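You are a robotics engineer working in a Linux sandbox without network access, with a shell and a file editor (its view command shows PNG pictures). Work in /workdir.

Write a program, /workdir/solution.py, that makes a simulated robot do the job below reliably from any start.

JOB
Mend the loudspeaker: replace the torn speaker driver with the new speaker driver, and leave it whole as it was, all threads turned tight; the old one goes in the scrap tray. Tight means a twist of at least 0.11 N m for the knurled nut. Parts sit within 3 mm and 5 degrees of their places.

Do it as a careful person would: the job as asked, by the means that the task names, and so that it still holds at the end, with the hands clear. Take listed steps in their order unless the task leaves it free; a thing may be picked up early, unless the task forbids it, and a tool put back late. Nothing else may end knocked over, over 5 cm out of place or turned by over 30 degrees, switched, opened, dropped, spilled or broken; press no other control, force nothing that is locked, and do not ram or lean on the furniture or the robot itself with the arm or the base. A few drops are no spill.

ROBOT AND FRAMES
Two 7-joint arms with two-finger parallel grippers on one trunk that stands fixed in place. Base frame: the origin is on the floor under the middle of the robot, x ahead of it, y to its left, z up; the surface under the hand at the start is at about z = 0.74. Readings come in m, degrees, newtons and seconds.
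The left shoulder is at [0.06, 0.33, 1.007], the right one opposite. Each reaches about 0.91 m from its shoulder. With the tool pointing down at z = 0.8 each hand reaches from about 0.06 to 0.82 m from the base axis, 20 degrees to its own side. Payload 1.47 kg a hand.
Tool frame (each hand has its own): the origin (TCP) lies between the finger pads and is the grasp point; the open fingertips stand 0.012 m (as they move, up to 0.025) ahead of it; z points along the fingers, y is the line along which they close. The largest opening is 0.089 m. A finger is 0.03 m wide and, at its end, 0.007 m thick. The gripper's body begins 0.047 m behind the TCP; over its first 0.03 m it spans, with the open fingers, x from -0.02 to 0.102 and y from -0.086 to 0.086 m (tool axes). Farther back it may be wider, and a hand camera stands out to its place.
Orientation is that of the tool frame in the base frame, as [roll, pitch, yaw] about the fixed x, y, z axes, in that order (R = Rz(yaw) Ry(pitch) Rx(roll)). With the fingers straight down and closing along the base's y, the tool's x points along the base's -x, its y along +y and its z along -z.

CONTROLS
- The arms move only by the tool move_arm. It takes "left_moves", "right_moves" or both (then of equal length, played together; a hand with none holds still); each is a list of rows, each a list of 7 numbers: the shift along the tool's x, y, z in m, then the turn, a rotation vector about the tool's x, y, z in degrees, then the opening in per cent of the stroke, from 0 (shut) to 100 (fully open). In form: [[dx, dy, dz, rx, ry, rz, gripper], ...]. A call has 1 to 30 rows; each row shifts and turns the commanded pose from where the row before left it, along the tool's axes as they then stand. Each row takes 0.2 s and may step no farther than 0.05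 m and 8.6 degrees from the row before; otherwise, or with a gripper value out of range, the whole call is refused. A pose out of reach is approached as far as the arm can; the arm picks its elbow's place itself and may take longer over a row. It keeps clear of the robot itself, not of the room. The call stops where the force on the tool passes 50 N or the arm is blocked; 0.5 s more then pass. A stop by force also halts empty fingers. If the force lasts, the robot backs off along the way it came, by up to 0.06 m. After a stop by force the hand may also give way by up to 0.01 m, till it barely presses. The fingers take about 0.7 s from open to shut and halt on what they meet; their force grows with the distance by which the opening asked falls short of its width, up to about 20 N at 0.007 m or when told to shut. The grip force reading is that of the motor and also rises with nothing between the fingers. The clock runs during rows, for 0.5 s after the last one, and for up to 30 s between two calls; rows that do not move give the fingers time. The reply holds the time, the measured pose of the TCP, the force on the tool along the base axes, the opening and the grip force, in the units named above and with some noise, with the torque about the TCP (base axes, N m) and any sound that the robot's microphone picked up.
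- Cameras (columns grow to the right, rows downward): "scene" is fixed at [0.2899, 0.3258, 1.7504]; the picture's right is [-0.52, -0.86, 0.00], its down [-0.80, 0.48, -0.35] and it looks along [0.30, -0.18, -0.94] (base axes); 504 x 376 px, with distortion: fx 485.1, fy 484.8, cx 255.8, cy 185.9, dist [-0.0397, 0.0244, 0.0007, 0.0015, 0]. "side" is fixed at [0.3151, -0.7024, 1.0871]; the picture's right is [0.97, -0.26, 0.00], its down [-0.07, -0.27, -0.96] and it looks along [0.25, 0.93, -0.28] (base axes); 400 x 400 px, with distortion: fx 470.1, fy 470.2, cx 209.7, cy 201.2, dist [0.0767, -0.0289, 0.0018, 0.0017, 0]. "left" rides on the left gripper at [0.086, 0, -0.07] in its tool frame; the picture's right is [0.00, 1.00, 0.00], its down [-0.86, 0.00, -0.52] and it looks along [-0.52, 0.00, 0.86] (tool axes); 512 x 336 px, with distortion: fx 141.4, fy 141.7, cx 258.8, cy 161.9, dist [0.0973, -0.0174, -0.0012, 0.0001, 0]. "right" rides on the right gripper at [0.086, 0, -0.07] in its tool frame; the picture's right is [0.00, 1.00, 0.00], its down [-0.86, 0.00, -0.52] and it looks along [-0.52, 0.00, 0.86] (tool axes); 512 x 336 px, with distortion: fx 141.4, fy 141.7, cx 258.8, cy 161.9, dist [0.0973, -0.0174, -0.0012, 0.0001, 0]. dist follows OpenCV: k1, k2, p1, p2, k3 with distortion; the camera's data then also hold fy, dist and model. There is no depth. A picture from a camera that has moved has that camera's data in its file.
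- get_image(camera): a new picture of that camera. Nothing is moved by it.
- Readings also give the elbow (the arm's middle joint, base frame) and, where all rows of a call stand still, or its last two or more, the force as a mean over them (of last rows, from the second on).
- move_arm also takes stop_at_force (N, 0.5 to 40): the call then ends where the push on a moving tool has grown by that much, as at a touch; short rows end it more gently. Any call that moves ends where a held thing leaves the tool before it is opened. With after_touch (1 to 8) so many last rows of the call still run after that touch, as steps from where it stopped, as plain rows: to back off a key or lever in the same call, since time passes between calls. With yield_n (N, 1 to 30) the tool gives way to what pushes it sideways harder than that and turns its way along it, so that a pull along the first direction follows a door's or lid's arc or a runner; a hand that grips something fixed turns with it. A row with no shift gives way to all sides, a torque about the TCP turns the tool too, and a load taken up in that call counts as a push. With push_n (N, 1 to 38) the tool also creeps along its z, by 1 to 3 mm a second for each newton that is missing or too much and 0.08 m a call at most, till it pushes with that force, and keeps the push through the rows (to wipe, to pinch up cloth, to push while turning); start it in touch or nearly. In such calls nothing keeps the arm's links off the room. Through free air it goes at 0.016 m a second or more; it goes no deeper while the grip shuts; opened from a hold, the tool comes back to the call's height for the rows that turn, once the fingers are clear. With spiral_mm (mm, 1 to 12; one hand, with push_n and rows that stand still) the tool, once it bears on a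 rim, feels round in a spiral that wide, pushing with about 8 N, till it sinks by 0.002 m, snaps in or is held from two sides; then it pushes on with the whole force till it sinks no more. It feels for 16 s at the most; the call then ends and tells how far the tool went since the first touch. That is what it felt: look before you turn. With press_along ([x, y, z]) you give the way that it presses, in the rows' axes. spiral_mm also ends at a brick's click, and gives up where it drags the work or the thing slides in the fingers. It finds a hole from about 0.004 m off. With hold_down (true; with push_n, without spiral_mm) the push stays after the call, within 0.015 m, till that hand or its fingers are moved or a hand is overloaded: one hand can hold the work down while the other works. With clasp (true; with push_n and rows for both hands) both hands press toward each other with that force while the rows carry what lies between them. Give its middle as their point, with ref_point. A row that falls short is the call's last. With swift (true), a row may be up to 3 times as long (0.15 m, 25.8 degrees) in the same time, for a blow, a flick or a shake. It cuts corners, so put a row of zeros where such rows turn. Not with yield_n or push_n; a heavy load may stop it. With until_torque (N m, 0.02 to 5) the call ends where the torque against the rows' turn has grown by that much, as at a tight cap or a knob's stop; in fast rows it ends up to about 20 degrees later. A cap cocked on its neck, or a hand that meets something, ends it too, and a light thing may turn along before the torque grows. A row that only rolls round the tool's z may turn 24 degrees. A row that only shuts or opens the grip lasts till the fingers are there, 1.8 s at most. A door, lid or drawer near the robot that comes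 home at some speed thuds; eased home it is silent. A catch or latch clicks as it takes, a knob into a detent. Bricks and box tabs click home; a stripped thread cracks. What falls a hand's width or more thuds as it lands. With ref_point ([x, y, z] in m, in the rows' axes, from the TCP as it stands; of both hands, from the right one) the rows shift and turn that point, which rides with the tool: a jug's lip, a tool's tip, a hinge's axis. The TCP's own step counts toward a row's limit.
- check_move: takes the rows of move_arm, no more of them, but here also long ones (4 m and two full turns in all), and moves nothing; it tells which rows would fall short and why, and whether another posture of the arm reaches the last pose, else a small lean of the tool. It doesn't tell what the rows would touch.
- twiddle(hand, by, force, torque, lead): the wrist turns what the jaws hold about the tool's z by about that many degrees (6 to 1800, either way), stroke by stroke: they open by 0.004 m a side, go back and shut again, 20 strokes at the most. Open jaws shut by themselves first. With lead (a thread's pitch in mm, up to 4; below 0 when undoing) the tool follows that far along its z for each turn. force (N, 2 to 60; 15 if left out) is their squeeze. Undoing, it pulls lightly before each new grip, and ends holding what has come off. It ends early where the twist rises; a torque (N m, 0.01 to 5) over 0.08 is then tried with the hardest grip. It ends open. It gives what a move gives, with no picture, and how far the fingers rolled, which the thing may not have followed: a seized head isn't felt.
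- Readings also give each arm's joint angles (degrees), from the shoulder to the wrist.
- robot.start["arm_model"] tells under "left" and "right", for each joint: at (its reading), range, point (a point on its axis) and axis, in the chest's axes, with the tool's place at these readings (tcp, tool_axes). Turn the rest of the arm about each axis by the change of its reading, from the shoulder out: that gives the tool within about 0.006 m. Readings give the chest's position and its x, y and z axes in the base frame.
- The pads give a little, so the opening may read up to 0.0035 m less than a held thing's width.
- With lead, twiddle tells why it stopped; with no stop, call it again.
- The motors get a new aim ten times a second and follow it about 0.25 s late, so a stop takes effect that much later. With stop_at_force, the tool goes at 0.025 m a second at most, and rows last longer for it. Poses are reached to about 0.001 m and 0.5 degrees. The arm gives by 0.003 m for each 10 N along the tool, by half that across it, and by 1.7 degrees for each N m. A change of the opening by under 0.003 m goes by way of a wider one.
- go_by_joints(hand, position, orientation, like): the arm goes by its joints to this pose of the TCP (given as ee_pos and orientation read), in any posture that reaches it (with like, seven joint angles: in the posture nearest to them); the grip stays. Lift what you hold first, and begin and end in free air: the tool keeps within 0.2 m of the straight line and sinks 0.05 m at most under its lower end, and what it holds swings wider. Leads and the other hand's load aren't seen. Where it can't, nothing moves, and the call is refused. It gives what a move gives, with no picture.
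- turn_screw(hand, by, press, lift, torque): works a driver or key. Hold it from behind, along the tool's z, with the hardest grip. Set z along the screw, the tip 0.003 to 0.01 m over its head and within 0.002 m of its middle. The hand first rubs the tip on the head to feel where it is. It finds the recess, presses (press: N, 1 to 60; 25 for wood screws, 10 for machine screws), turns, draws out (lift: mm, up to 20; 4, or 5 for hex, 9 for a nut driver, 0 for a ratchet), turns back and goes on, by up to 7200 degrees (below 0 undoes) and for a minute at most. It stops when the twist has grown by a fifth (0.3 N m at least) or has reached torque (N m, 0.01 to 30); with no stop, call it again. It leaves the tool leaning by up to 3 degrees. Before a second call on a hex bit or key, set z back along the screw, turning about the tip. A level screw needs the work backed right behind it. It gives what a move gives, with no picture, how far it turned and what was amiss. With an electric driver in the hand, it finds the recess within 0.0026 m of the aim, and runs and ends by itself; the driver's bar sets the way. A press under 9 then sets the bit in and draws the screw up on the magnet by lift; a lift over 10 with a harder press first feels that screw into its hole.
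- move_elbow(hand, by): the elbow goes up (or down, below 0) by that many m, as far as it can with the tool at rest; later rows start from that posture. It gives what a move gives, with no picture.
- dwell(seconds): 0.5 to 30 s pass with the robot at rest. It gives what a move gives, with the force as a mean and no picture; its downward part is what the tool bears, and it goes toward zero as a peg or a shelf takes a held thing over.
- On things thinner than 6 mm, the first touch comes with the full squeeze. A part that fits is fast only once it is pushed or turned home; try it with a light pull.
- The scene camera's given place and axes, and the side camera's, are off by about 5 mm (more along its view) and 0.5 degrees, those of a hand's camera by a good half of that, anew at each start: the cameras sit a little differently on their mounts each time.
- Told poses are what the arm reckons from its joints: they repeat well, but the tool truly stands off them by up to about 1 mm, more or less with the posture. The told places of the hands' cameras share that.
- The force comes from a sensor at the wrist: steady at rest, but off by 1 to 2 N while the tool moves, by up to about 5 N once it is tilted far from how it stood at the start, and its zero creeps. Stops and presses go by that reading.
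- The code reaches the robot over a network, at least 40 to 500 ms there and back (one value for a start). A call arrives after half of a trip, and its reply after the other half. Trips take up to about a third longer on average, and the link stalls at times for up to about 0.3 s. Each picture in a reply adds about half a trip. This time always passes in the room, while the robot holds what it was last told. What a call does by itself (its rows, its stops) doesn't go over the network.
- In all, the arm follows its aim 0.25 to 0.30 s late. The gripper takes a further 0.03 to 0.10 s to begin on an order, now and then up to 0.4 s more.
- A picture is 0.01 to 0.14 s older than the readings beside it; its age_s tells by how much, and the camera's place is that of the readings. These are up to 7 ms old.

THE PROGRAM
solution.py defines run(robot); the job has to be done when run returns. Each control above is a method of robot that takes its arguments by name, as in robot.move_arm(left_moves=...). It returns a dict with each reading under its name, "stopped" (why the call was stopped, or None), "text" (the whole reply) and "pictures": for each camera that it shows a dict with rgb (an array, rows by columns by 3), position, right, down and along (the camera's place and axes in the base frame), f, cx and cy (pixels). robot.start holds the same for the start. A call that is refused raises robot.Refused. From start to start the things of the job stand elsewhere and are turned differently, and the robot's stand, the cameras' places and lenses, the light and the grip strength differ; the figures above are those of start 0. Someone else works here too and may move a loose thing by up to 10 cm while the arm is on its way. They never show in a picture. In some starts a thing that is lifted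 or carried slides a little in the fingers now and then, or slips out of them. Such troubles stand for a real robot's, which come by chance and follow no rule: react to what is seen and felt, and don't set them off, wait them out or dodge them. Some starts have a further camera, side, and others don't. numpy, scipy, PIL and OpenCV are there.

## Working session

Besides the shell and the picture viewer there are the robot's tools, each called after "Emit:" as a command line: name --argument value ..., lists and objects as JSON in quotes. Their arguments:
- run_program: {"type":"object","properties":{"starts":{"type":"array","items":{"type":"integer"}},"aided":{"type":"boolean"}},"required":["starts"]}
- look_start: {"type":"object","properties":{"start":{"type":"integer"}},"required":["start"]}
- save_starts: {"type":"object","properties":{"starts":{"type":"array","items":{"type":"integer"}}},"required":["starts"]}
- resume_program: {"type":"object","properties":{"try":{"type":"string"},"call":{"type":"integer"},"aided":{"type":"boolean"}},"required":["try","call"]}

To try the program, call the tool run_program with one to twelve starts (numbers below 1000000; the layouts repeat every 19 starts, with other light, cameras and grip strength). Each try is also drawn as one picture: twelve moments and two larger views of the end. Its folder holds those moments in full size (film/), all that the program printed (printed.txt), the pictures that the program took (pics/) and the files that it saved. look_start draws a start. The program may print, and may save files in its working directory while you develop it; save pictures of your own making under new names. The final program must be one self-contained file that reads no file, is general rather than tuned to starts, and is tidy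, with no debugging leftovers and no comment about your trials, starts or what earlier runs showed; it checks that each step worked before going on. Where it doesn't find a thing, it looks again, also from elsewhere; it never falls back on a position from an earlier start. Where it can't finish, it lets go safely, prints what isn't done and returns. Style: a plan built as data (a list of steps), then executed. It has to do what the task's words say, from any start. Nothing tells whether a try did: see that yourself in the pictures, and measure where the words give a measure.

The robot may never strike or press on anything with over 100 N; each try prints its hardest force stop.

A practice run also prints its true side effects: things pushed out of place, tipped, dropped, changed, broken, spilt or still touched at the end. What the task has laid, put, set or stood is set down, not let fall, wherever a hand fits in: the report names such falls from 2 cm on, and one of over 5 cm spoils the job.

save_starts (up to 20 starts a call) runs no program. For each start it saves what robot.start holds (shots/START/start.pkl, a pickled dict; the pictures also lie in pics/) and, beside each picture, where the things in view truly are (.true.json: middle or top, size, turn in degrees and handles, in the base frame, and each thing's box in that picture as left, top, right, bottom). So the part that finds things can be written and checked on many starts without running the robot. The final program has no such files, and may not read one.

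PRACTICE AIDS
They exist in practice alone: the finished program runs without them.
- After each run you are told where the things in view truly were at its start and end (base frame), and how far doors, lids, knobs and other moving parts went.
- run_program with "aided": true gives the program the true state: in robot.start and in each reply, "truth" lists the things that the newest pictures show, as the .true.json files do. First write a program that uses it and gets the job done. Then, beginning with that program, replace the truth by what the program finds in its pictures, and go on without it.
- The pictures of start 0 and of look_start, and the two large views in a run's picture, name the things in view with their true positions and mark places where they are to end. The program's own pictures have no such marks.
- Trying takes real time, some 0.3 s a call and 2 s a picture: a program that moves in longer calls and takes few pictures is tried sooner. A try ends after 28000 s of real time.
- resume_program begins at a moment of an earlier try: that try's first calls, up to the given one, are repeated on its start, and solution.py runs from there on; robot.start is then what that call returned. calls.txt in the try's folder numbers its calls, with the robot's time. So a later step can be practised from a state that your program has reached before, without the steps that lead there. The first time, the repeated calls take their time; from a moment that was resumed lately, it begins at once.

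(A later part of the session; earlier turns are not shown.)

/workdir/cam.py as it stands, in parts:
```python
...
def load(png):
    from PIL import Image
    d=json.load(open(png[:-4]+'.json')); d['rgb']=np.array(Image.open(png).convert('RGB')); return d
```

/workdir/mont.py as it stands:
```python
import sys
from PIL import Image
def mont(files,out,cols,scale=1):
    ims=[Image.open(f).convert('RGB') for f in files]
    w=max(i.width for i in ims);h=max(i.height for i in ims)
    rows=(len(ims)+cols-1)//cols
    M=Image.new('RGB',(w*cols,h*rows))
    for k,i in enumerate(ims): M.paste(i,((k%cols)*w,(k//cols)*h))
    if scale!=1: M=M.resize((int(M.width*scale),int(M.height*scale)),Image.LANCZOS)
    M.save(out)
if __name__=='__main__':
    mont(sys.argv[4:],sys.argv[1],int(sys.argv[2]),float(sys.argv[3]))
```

View /workdir/my/a1.png

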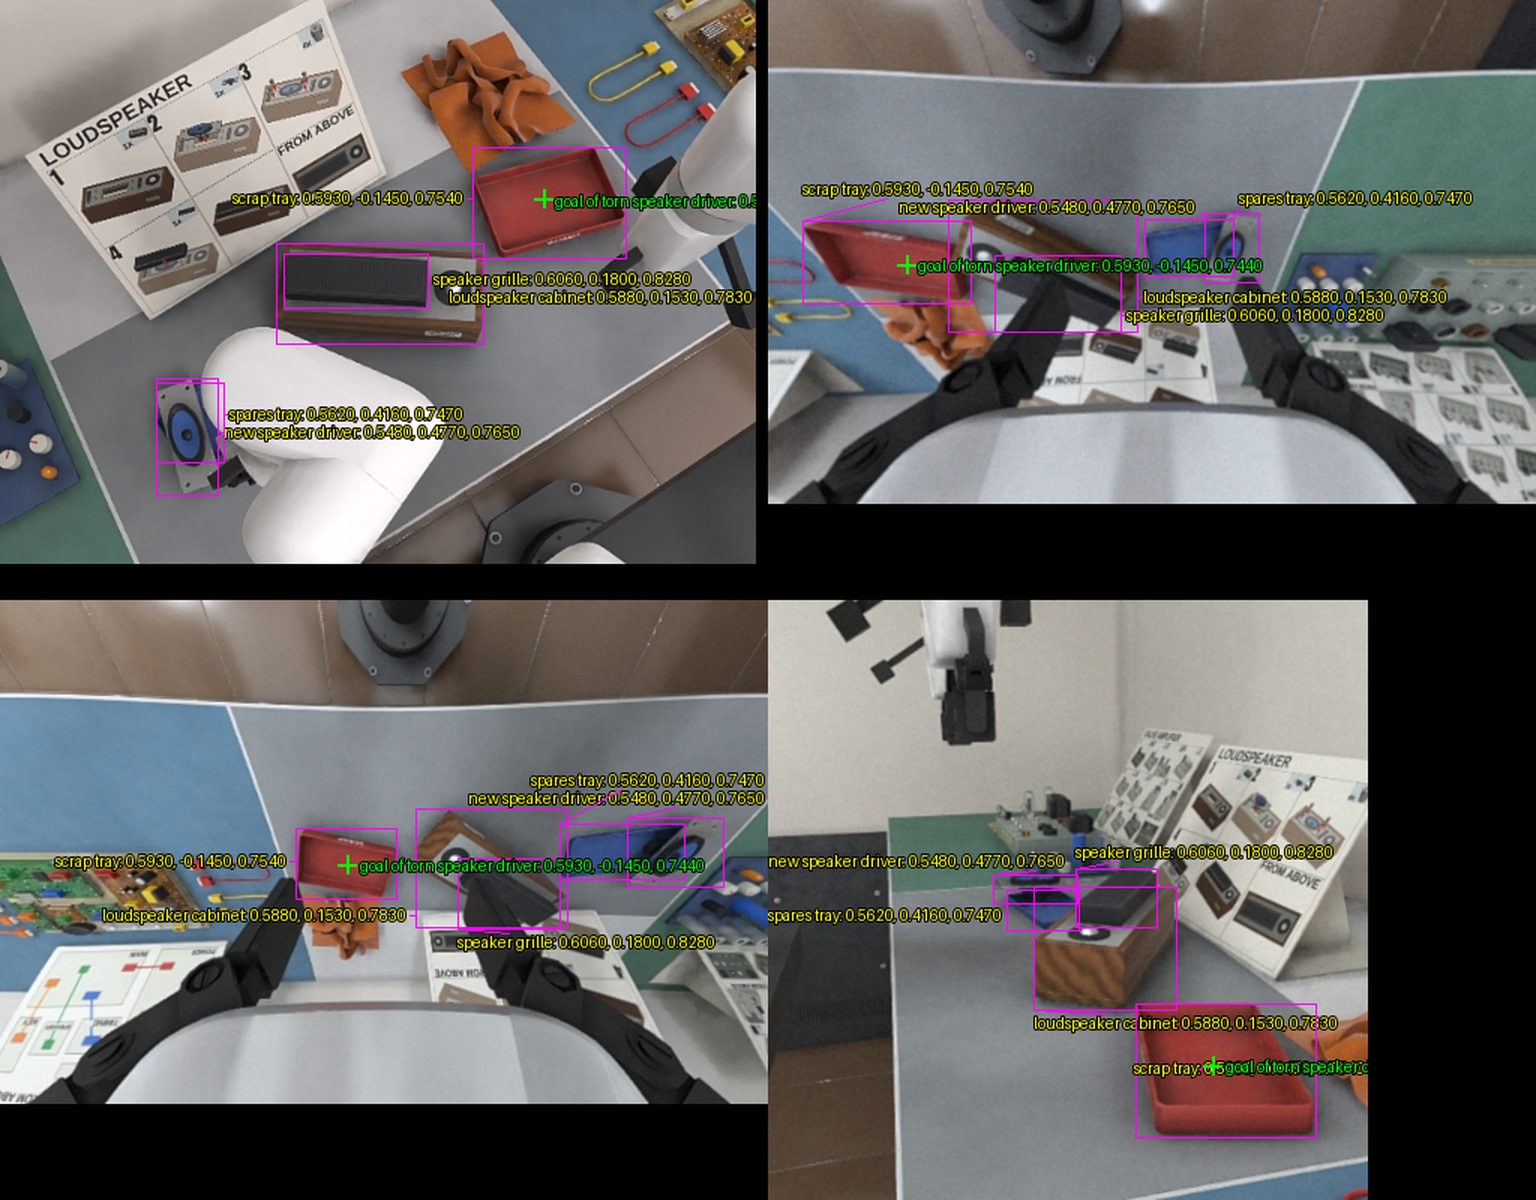

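View /workdir/my/a2.png

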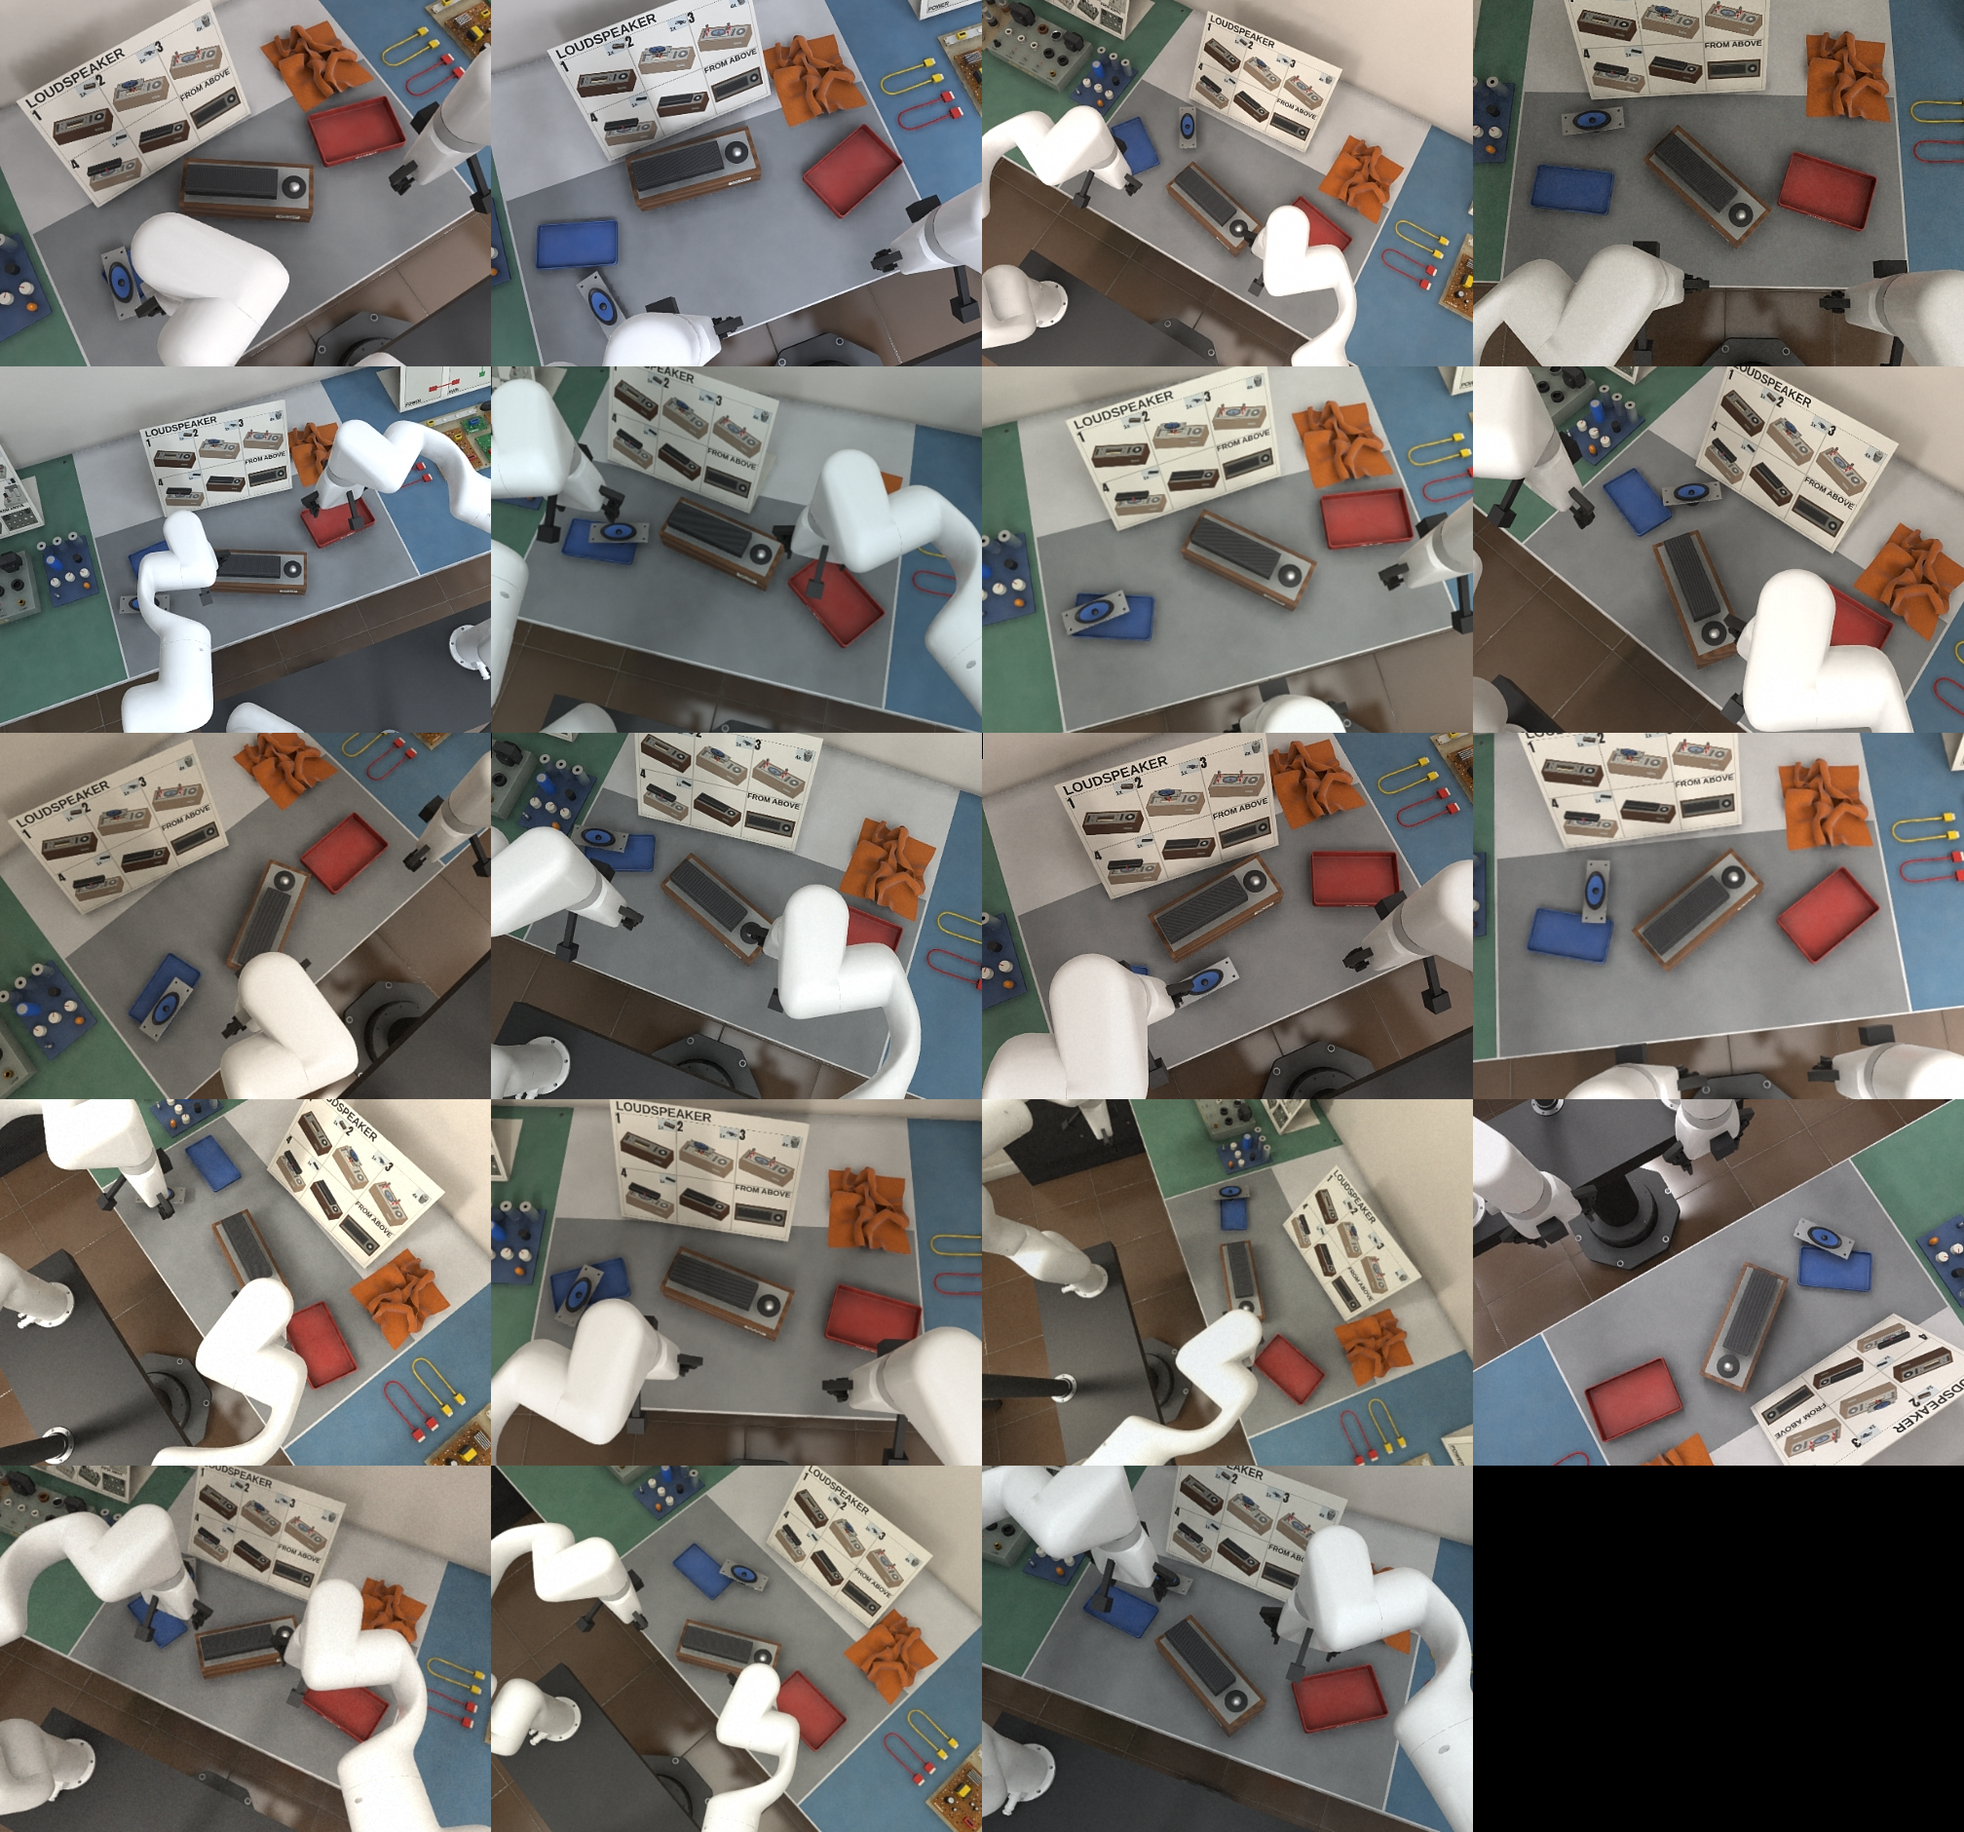

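```bash
cd /workdir && ls runs/003_start0/pics/*.png runs/007_start0/pics/*.png runs/008_start0/pics/*.png | tr '\n' ' '; python3 mont.py my/a1.png 2 2 runs/003_start0/pics/004_left.png runs/003_start0/pics/011_left.png runs/003_start0/pics/037_left.png runs/003_start0/pics/040_left.png runs/008_start0/pics/211_left.png runs/008_start0/pics/216_left.png;  python3 mont.py my/a2.png 2 2 runs/008_start0/pics/222_left.png runs/008_start0/pics/233_left.png runs/008_start0/pics/283_left.png runs/008_start0/pics/287_left.png
```

```text
runs/003_start0/pics/000_left.png runs/003_start0/pics/000_right.png runs/003_start0/pics/000_scene.png runs/003_start0/pics/000_side.png runs/003_start0/pics/004_left.png runs/003_start0/pics/006_left.png runs/003_start0/pics/011_left.png runs/003_start0/pics/012_side.png runs/003_start0/pics/024_left.png runs/003_start0/pics/025_side.png runs/003_start0/pics/030_left.png runs/003_start0/pics/031_side.png runs/003_start0/pics/035_scene.png runs/003_start0/pics/037_left.png runs/003_start0/pics/038_side.png runs/003_start0/pics/040_left.png runs/007_start0/pics/000_left.png runs/007_start0/pics/000_right.png runs/007_start0/pics/000_scene.png runs/007_start0/pics/000_side.png runs/007_start0/pics/054_left.png runs/007_start0/pics/057_left.png runs/007_start0/pics/061_left.png runs/007_start0/pics/063_left.png runs/007_start0/pics/104_left.png runs/007_start0/pics/107_left.png runs/007_start0/pics/110_left.png runs/007_start0/pics/113_left.png runs/007_start0/pics/150_left.png runs/007_start0/pics/154_left.png runs/007_start0/pics/157_left.png runs/007_start0/pics/159_left.png runs/007_start0/pics/195_left.png runs/007_start0/pics/198_left.png runs/007_start0/pics/202_left.png runs/007_start0/pics/204_left.png runs/007_start0/pics/206_left.png runs/007_start0/pics/208_left.png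 runs/007_start0/pics/211_left.png runs/008_start0/pics/207_left.png runs/008_start0/pics/211_left.png runs/008_start0/pics/213_left.png runs/008_start0/pics/216_left.png runs/008_start0/pics/222_left.png runs/008_start0/pics/233_left.png runs/008_start0/pics/234_side.png runs/008_start0/pics/238_left.png runs/008_start0/pics/243_left.png runs/008_start0/pics/247_left.png runs/008_start0/pics/251_left.png runs/008_start0/pics/255_left.png runs/008_start0/pics/259_left.png runs/008_start0/pics/264_left.png runs/008_start0/pics/268_left.png runs/008_start0/pics/272_left.png runs/008_start0/pics/278_side.png runs/008_start0/pics/281_left.png runs/008_start0/pics/283_left.png runs/008_start0/pics/284_side.png runs/008_start0/pics/287_left.png 
```

View /workdir/my/a1.png

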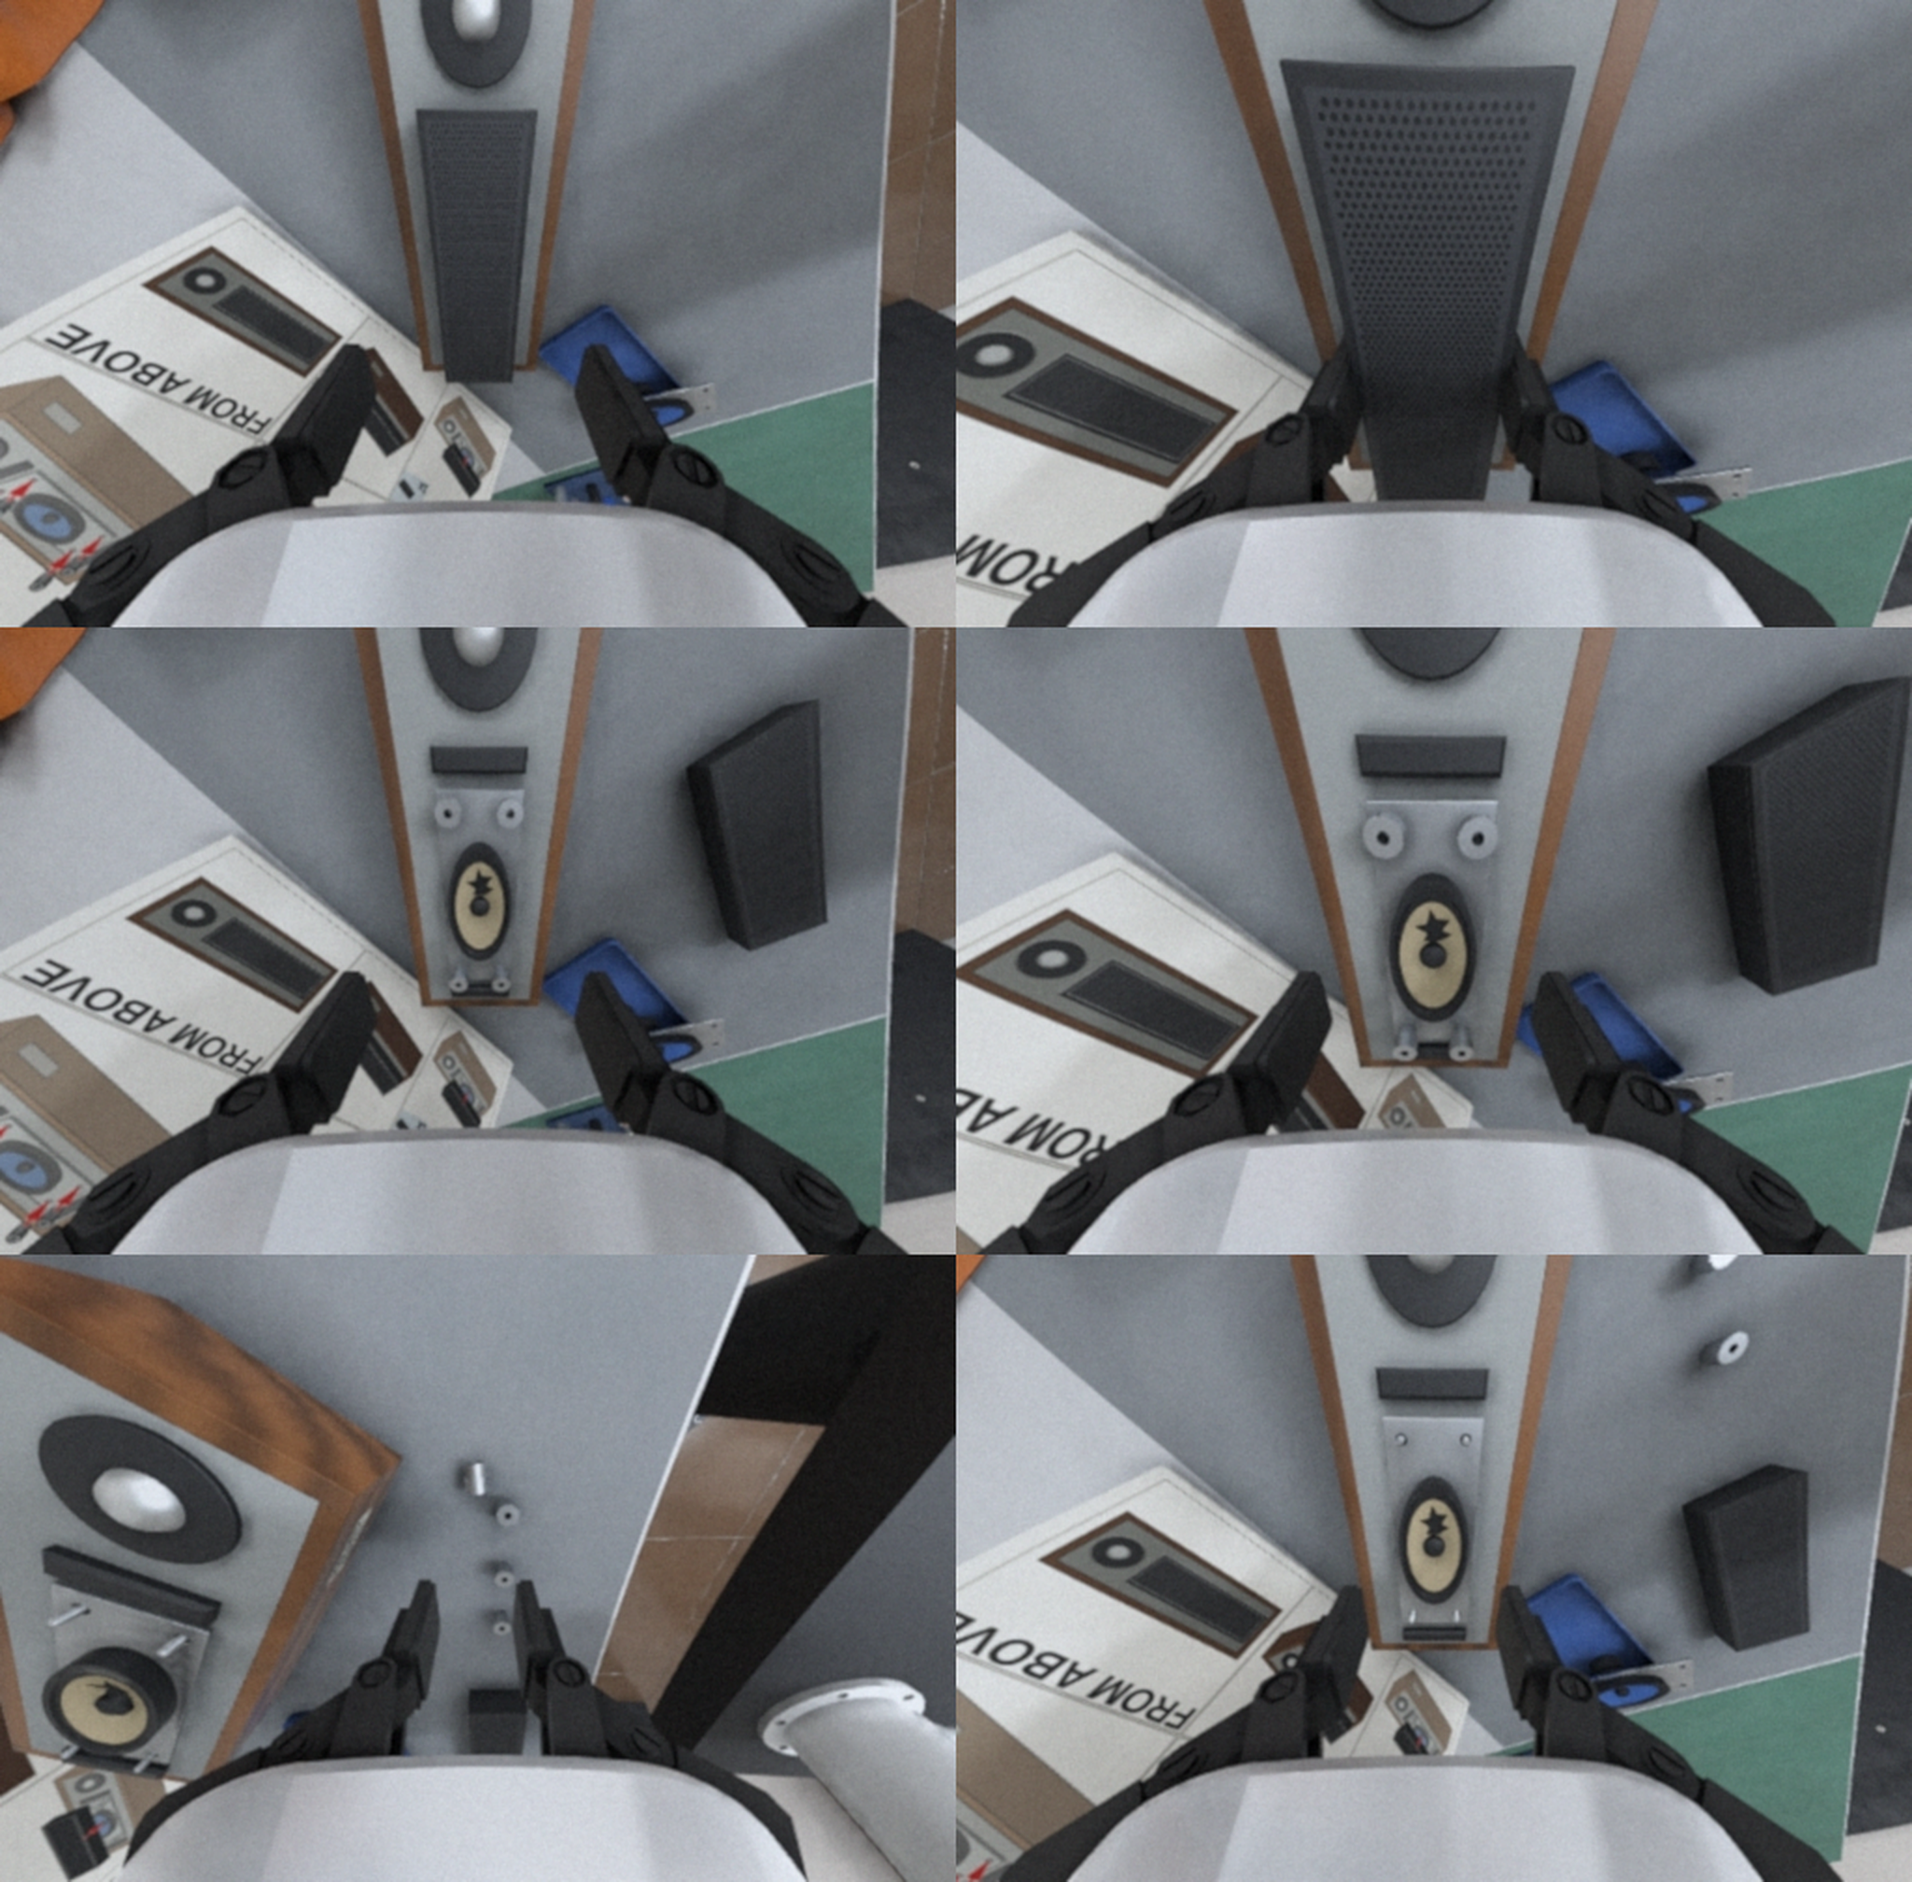

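View /workdir/my/a2.png

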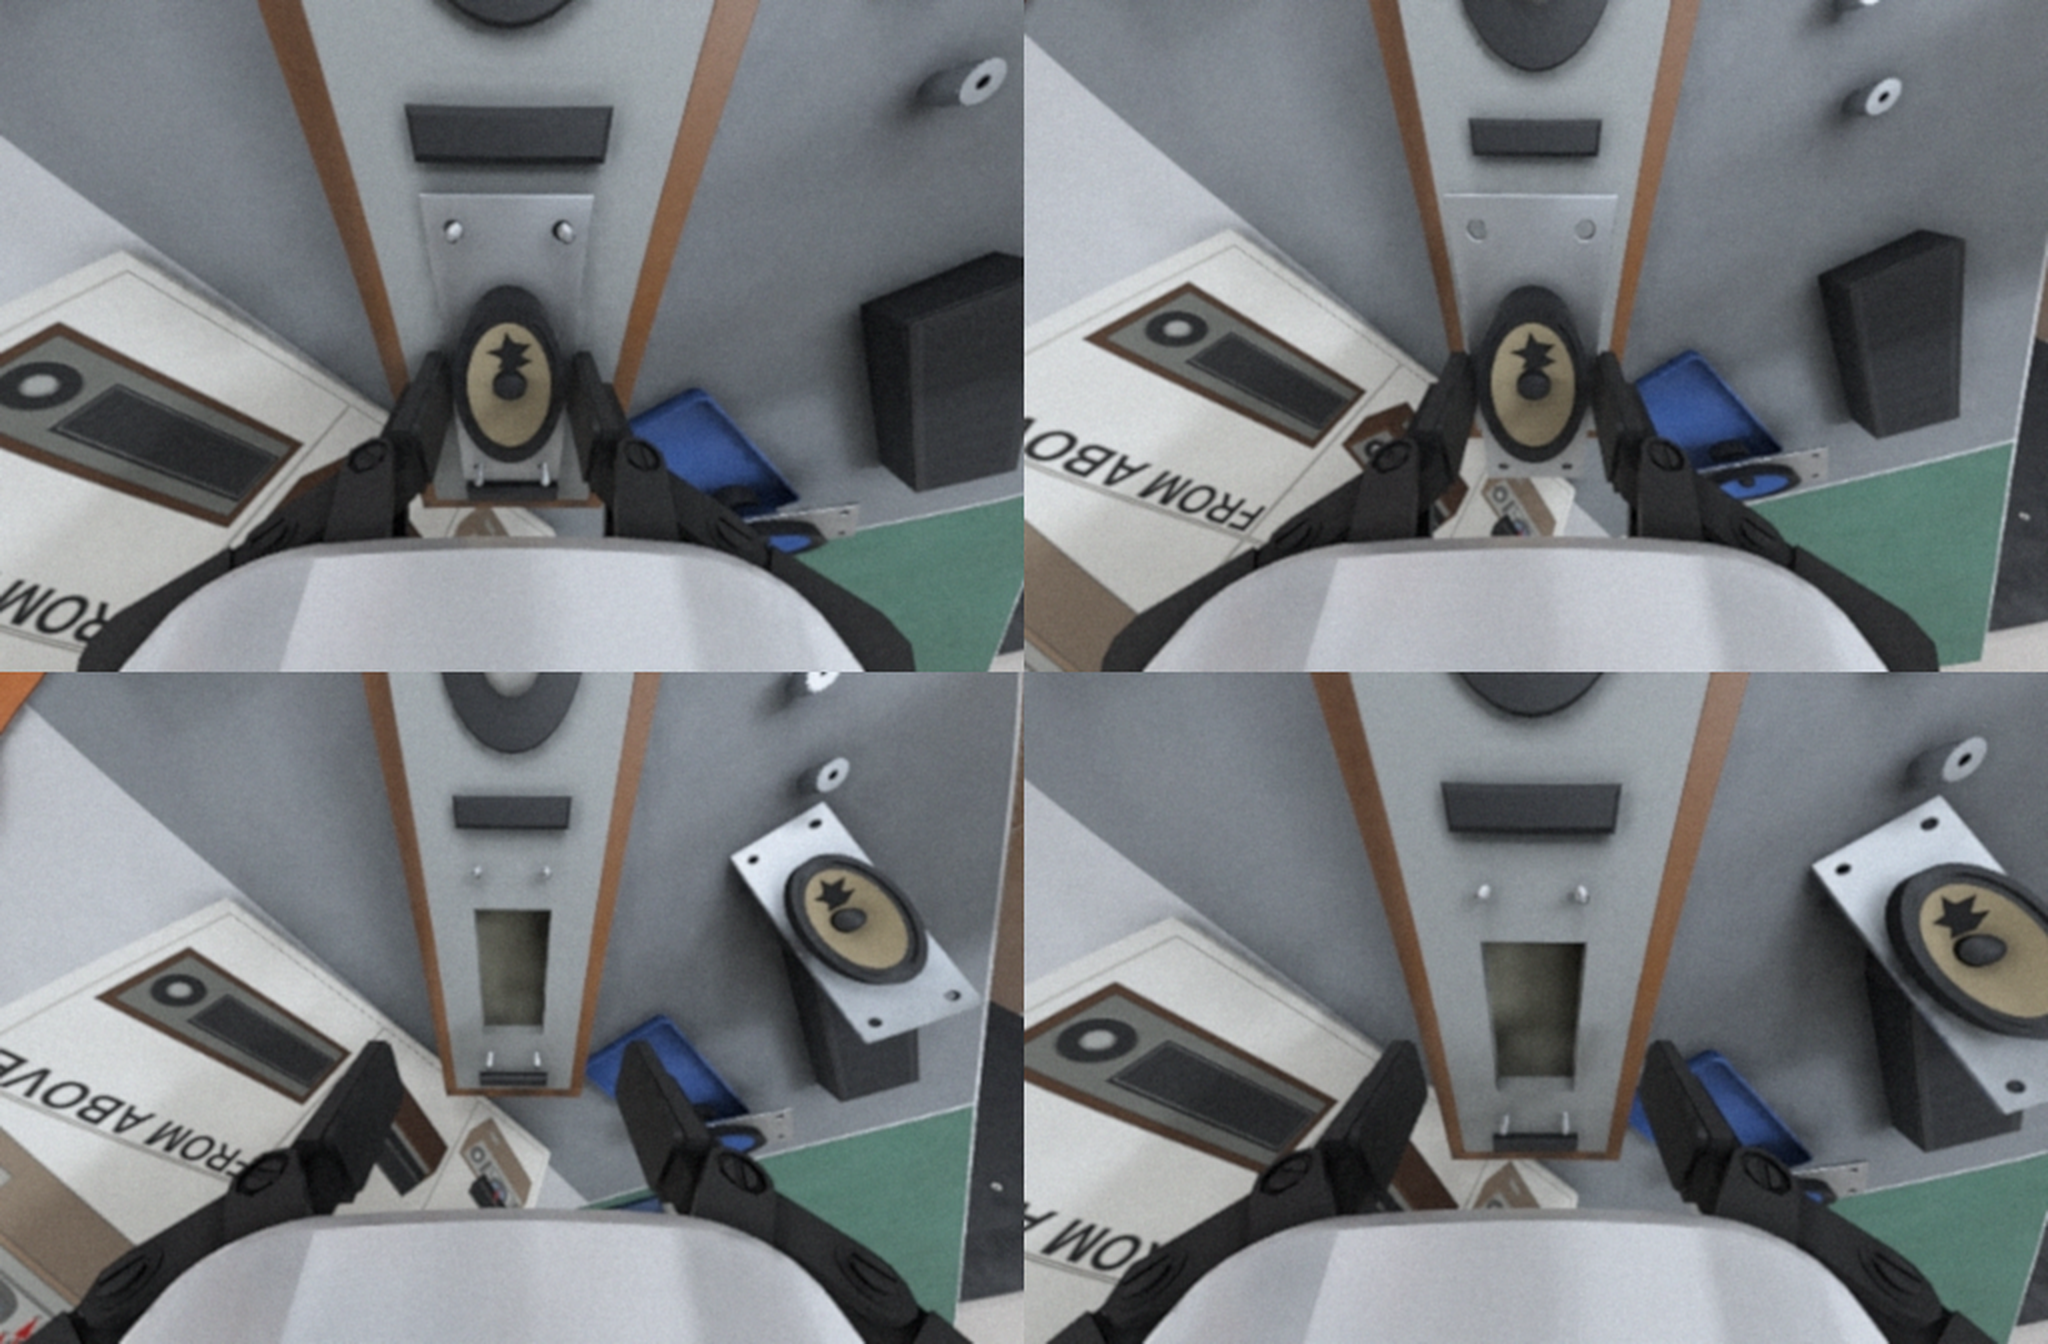

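```bash
cd /workdir && sed -n 1,200p runs/009_start0/printed.txt | cut -c1-260 | head -40; ls runs/009_start0; python3 - <<'E'
import json,glob,numpy as np
from collections import defaultdict
S=defaultdict(set)
for i in range(19):
    T={}
    for f in glob.glob(f'shots/{i}/pics/*.true.json'):
        for t in json.load(open(f))['things']:
            T[t['name']]=t; S[t['name']].add(tuple(t.get('size',[])))
    L=np.array([.06,.33]);R=np.array([.06,-.33])
    o=[]
    for n in ('loudspeaker cabinet','scrap tray','new speaker driver'):
        c=np.array(T[n]['centre'][:2]); o.append(f"{c[0]:.3f} {c[1]:.3f} {T[n]['yaw']:.0f} L{np.linalg.norm(c-L):.3f} R{np.linalg.norm(c-R):.3f}")
    print(i,' | '.join(o))
print(S)
E
```

```text
offset 0 0 t 106.5 left [0.5854, 0.1189, 0.8623] [180.0, 0.1, 121.7] F [-0.2, 0.3, -0.3] T [-0.05, -0.02, 0.0] w 0.0141 19.8  E [0.1 0.  0. ] stopped in row 5 (left hand): the force on the tool changed by as much as was asked; the c []
offset 1 0 t 110.2 left [0.5862, 0.119, 0.863] [180.0, 0.0, 121.7] F [-0.3, 0.2, -0.1] T [-0.02, 0.01, 0.0] w 0.0141 19.8  E [-0.1  0.1  0. ] stopped in row 5 (left hand): the force on the tool changed by as much as was asked; the c []
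offset 2 0 t 113.8 left [0.587, 0.1187, 0.8635] [180.0, 0.0, 121.7] F [0.2, 0.1, 0.2] T [-0.02, 0.01, 0.0] w 0.0141 20.0  E [-0.3 -0.2  0. ] stopped in row 4 (left hand): the force on the tool changed by as much as was asked; the c []
offset 3 0 t 117.2 left [0.5882, 0.1194, 0.8637] [180.0, 0.0, 121.7] F [0.1, 0.0, 0.4] T [-0.02, -0.01, 0.01] w 0.0141 20.1  E [-0.1  0.5  0. ] stopped in row 4 (left hand): the force on the tool changed by as much as was asked; the c []
offset 0 1 t 120.8 left [0.585, 0.1195, 0.8626] [180.0, 0.1, 121.7] F [-0.3, -0.4, -0.1] T [-0.05, -0.03, 0.01] w 0.0141 20.3  E [-0.3 -0.4  0. ] stopped in row 6 (left hand): the force on the tool changed by as much as was asked; the c []
offset 0 2 t 124.3 left [0.585, 0.1214, 0.8638] [180.0, 0.0, 121.7] F [0.2, 0.2, 0.0] T [-0.03, 0.01, 0.0] w 0.0141 20.2  E [-0.3  0.5  0. ] stopped in row 4 (left hand): the force on the tool changed by as much as was asked; the c []
offset -1 0 t 128.1 left [0.5847, 0.1186, 0.859] [179.9, 0.2, 121.7] F [2.6, -1.3, -0.4] T [-0.06, -0.07, 0.01] w 0.0141 20.2  E [ 0.4 -0.3  0. ] stopped in row 6 (left hand): the force on the tool changed by as much as was asked; the c []
offset -2 0 t 132.2 left [0.5839, 0.1189, 0.8619] [179.9, 0.1, 121.7] F [1.3, 0.0, -0.9] T [-0.07, -0.04, 0.01] w 0.0141 20.2  E [0.6 0.  0. ] stopped in row 6 (left hand): the force on the tool changed by as much as was asked; the c []
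offset 0 -1 t 135.9 left [0.5854, 0.1182, 0.8627] [180.0, 0.0, 121.7] F [-0.8, 0.6, -0.2] T [-0.03, 0.0, 0.0] w 0.0141 20.4  E [0.1 0.3 0. ] stopped in row 5 (left hand): the force on the tool changed by as much as was asked; the c []
offset 0 -2 t 139.4 left [0.5856, 0.1175, 0.8631] [180.0, 0.0, 121.7] F [-0.4, 0.5, -0.2] T [-0.03, -0.04, -0.01] w 0.0141 20.3  E [0.3 0.6 0. ] stopped in row 4 (left hand): the force on the tool changed by as much as was asked; the c []
offset 0 0 t 143.2 left [0.585, 0.1187, 0.8592] [180.0, 0.1, 121.7] F [0.2, -0.2, 0.1] T [-0.04, -0.05, -0.01] w 0.0141 20.5  E [-0.3 -0.2  0. ] stopped in row 6 (left hand): the force on the tool changed by as much as was asked; the c []
[([0.655, 0.222, 0.826], -124.0, 0), ([0.557, 0.138, 0.826], -124.0, 0), ([0.585, 0.119, 0.831], -18.0, 0)]
t 144.9 left [0.585, 0.1187, 0.8592] [180.0, 0.1, 121.7] F [-2.1, -1.2, 2.3] T [-0.06, 0.0, 0.01] w 0.0141 19.8 [-2.19, -0.9, 2.33] E [-0.3 -0.2  1. ]  []
t 148.4 left [0.585, 0.1188, 0.8586] [-180.0, 0.0, -165.9] F [-0.1, 0.1, -0.2] T [-0.05, -0.02, -0.01] w 0.0141 19.8 [-0.14, -0.13, 0.15] E [-0.3 -0.1  0.4]  []
[([0.626, 0.241, 0.826], -124.0, 0), ([0.655, 0.222, 0.826], -124.0, 0), ([0.557, 0.138, 0.826], -124.0, 0), ([0.585, 0.119, 0.83], 54.0, 0)]
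t 150.2 left [0.585, 0.1188, 0.8586] [-180.0, 0.0, -165.9] F [0.8, -0.2, -5.1] T [-0.08, -0.06, -0.02] w 0.0141 20.0 [1.3, -0.4, -4.45] E [-0.3 -0.1 -1.6]  []
t 151.2 left [0.585, 0.1188, 0.8586] [-180.0, 0.0, -165.9] F [-1.3, 0.7, -1.2] T [-0.05, -0.01, 0.0] w 0.0141 20.0  E [-0.3 -0.1  0.4]  []
t 155.9 left [0.585, 0.1187, 0.8575] [-179.8, 0.1, 122.2] F [-1.5, -0.5, 0.2] T [-0.06, -0.01, 0.01] w 0.0129 20.4 [-1.3, -0.37, 0.04] E [-0.3 -0.2 -0.1]  []
t 160.6 left [0.5851, 0.1189, 0.857] [179.9, -0.1, -165.9] F [0.7, -0.4, 0.1] T [-0.04, -0.05, -0.02] w 0.0129 20.2 [0.4, -0.39, -0.04] E [-0.2  0.  -0.6]  []
[([0.626, 0.241, 0.826], -124.0, 0), ([0.655, 0.222, 0.826], -124.0, 0), ([0.557, 0.138, 0.826], -124.0, 0), ([0.585, 0.119, 0.83], 127.0, 0)]
t 166.3 left [0.5852, 0.1184, 0.8584] [-179.9, 0.2, 122.0] F [-2.8, -0.8, 2.3] T [-0.08, -0.02, 0.02] w 0.0141 20.3 [-1.7, -0.33, 0.85] E [-0.1 -0.5  1.3]  []
t 169.8 left [0.5851, 0.1189, 0.8577] [179.9, 0.2, -165.9] F [-0.6, -0.6, 2.7] T [-0.02, 0.0, -0.01] w 0.0141 19.9 [-0.74, -0.53, 2.5] E [-0.2  0.   0.6]  []
[([0.626, 0.241, 0.826], -124.0, 0), ([0.655, 0.222, 0.826], -124.0, 0), ([0.557, 0.138, 0.826], -124.0, 0), ([0.585, 0.119, 0.829], -160.0, 0)]
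t 174.9 left [0.5848, 0.1187, 0.8569] [-179.8, 0.1, 122.1] F [-0.2, -0.3, 0.2] T [-0.07, 0.0, 0.02] w 0.0135 20.2 [-0.19, -0.24, 0.2] E [-0.5 -0.2  0.4]  []
t 178.4 left [0.5849, 0.1189, 0.8563] [179.9, 0.1, -166.1] F [-1.4, -2.0, 0.0] T [-0.06, -0.01, 0.01] w 0.0135 20.2 [-1.2, -1.78, 0.15] E [-0.4  0.  -0.2]  []
[([0.626, 0.241, 0.826], -124.0, 0), ([0.655, 0.222, 0.826], -124.0, 0), ([0.557, 0.138, 0.826], -124.0, 0), ([0.585, 0.119, 0.828], -89.0, 0)]
t 183.4 left [0.5846, 0.119, 0.8555] [-179.9, 0.2, 121.7] F [-2.6, -0.4, 0.0] T [-0.07, 0.07, -0.01] w 0.0135 20.0 [-2.06, -0.27, -0.04] E [-0.7  0.1 -0.5]  []
t 188.1 left [0.5849, 0.1187, 0.855] [179.9, 0.0, -165.8] F [0.6, -0.5, -2.0] T [-0.04, -0.07, -0.01] w 0.0129 19.5 [-0.07, -0.48, -0.47] E [-0.4 -0.2 -1. ]  []
[([0.626, 0.241, 0.826], -124.0, 0), ([0.655, 0.222, 0.826], -124.0, 0), ([0.557, 0.138, 0.826], -124.0, 0), ([0.585, 0.119, 0.828], -9.0, 0)]
t 193.9 left [0.585, 0.1185, 0.8563] [-179.9, 0.3, 121.8] F [-2.5, -1.0, 2.3] T [-0.06, -0.01, 0.01] w 0.0141 19.7 [-1.33, -0.54, 1.0] E [-0.3 -0.4  0.9]  []
t 197.4 left [0.5854, 0.119, 0.8558] [-179.8, 0.0, -166.1] F [-0.5, -0.3, 2.5] T [-0.04, -0.02, -0.01] w 0.0141 19.9 [-0.72, -0.49, 2.4] E [0.1 0.1 0.4]  []
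[([0.626, 0.241, 0.826], -124.0, 0), ([0.655, 0.222, 0.826], -124.0, 0), ([0.557, 0.138, 0.826], -124.0, 0), ([0.585, 0.119, 0.827], 65.0, 0)]
t 202.5 left [0.5846, 0.119, 0.854] [179.9, 0.1, 121.9] F [-2.2, -1.0, -0.1] T [0.0, 0.03, 0.01] w 0.0135 20.0 [-2.12, -0.72, -0.17] E [-0.7  0.1 -0.8]  []
t 206.0 left [0.5846, 0.1187, 0.8535] [179.9, -0.2, -166.0] F [-0.9, -2.1, 0.0] T [-0.06, 0.0, 0.0] w 0.0135 19.8 [-1.0, -2.38, -0.17] E [-0.7 -0.2 -1.3]  []
[([0.626, 0.241, 0.826], -124.0, 0), ([0.655, 0.222, 0.826], -124.0, 0), ([0.557, 0.138, 0.826], -124.0, 0), ([0.585, 0.119, 0.827], 136.0, 0)]
t 211.0 left [0.5849, 0.1181, 0.8544] [179.9, -0.2, 122.1] F [-1.2, -2.1, 0.1] T [-0.05, -0.01, -0.01] w 0.0135 19.8 [-1.27, -1.88, 0.13] E [-0.4 -0.8  0.1]  []
t 213.7 left [0.5844, 0.119, 0.8539] [179.9, 0.3, -32.7] F [-1.0, -1.0, 0.4] T [-0.05, 0.04, 0.03] w 0.0129 20.1  E [0. 0. 0.] stopped in row 8 (left hand): the torque grew by the amount asked; the commanded pose is n []
[([0.626, 0.241, 0.826], -124.0, 0), ([0.655, 0.222, 0.826], -124.0, 0), ([0.557, 0.138, 0.826], -124.0, 0), ([0.585, 0.119, 0.826], -10.0, 0)]
time: 213.7
left_ee_pos: [0.5844, 0.119, 0.8539]
calls.txt
film
film.png
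pics
printed.txt
solution.py
0 0.588 0.153 -124 L0.557 R0.716 | 0.593 -0.145 -104 L0.714 R0.564 | 0.548 0.477 170 L0.510 R0.943
1 0.717 0.173 -94 L0.675 R0.827 | 0.597 -0.167 -69 L0.732 R0.561 | 0.497 0.450 15 L0.453 R0.894
2 0.528 0.060 -104 L0.540 R0.609 | 0.614 -0.221 -102 L0.781 R0.565 | 0.719 0.270 33 L0.662 R0.891
3 0.616 0.158 -132 L0.582 R0.740 | 0.617 -0.114 -107 L0.712 R0.597 | 0.771 0.427 99 L0.718 R1.039
4 0.465 0.170 -112 L0.435 R0.643 | 0.558 -0.128 -84 L0.677 R0.537 | 0.486 0.511 -107 L0.463 R0.943
5 0.583 0.189 -102 L0.542 R0.737 | 0.522 -0.099 -129 L0.630 R0.517 | 0.552 0.443 -76 L0.505 R0.916
6 0.659 0.136 -131 L0.630 R0.759 | 0.693 -0.163 -99 L0.802 R0.655 | 0.633 0.494 -83 L0.596 R1.004
7 0.550 0.230 -120 L0.500 R0.744 | 0.698 -0.047 -87 L0.741 R0.698 | 0.753 0.416 136 L0.698 R1.018
8 0.587 0.216 -63 L0.539 R0.759 | 0.601 -0.059 -89 L0.666 R0.605 | 0.587 0.535 -75 L0.565 R1.013
9 0.540 0.080 -110 L0.541 R0.631 | 0.597 -0.245 -92 L0.787 R0.544 | 0.606 0.436 -80 L0.556 R0.941
10 0.628 0.125 -82 L0.604 R0.728 | 0.574 -0.201 -113 L0.739 R0.530 | 0.486 0.212 -86 L0.442 R0.689Traceback (most recent call last):
  File "<stdin>", line 12, in <module>
KeyError: 'scrap tray'
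```

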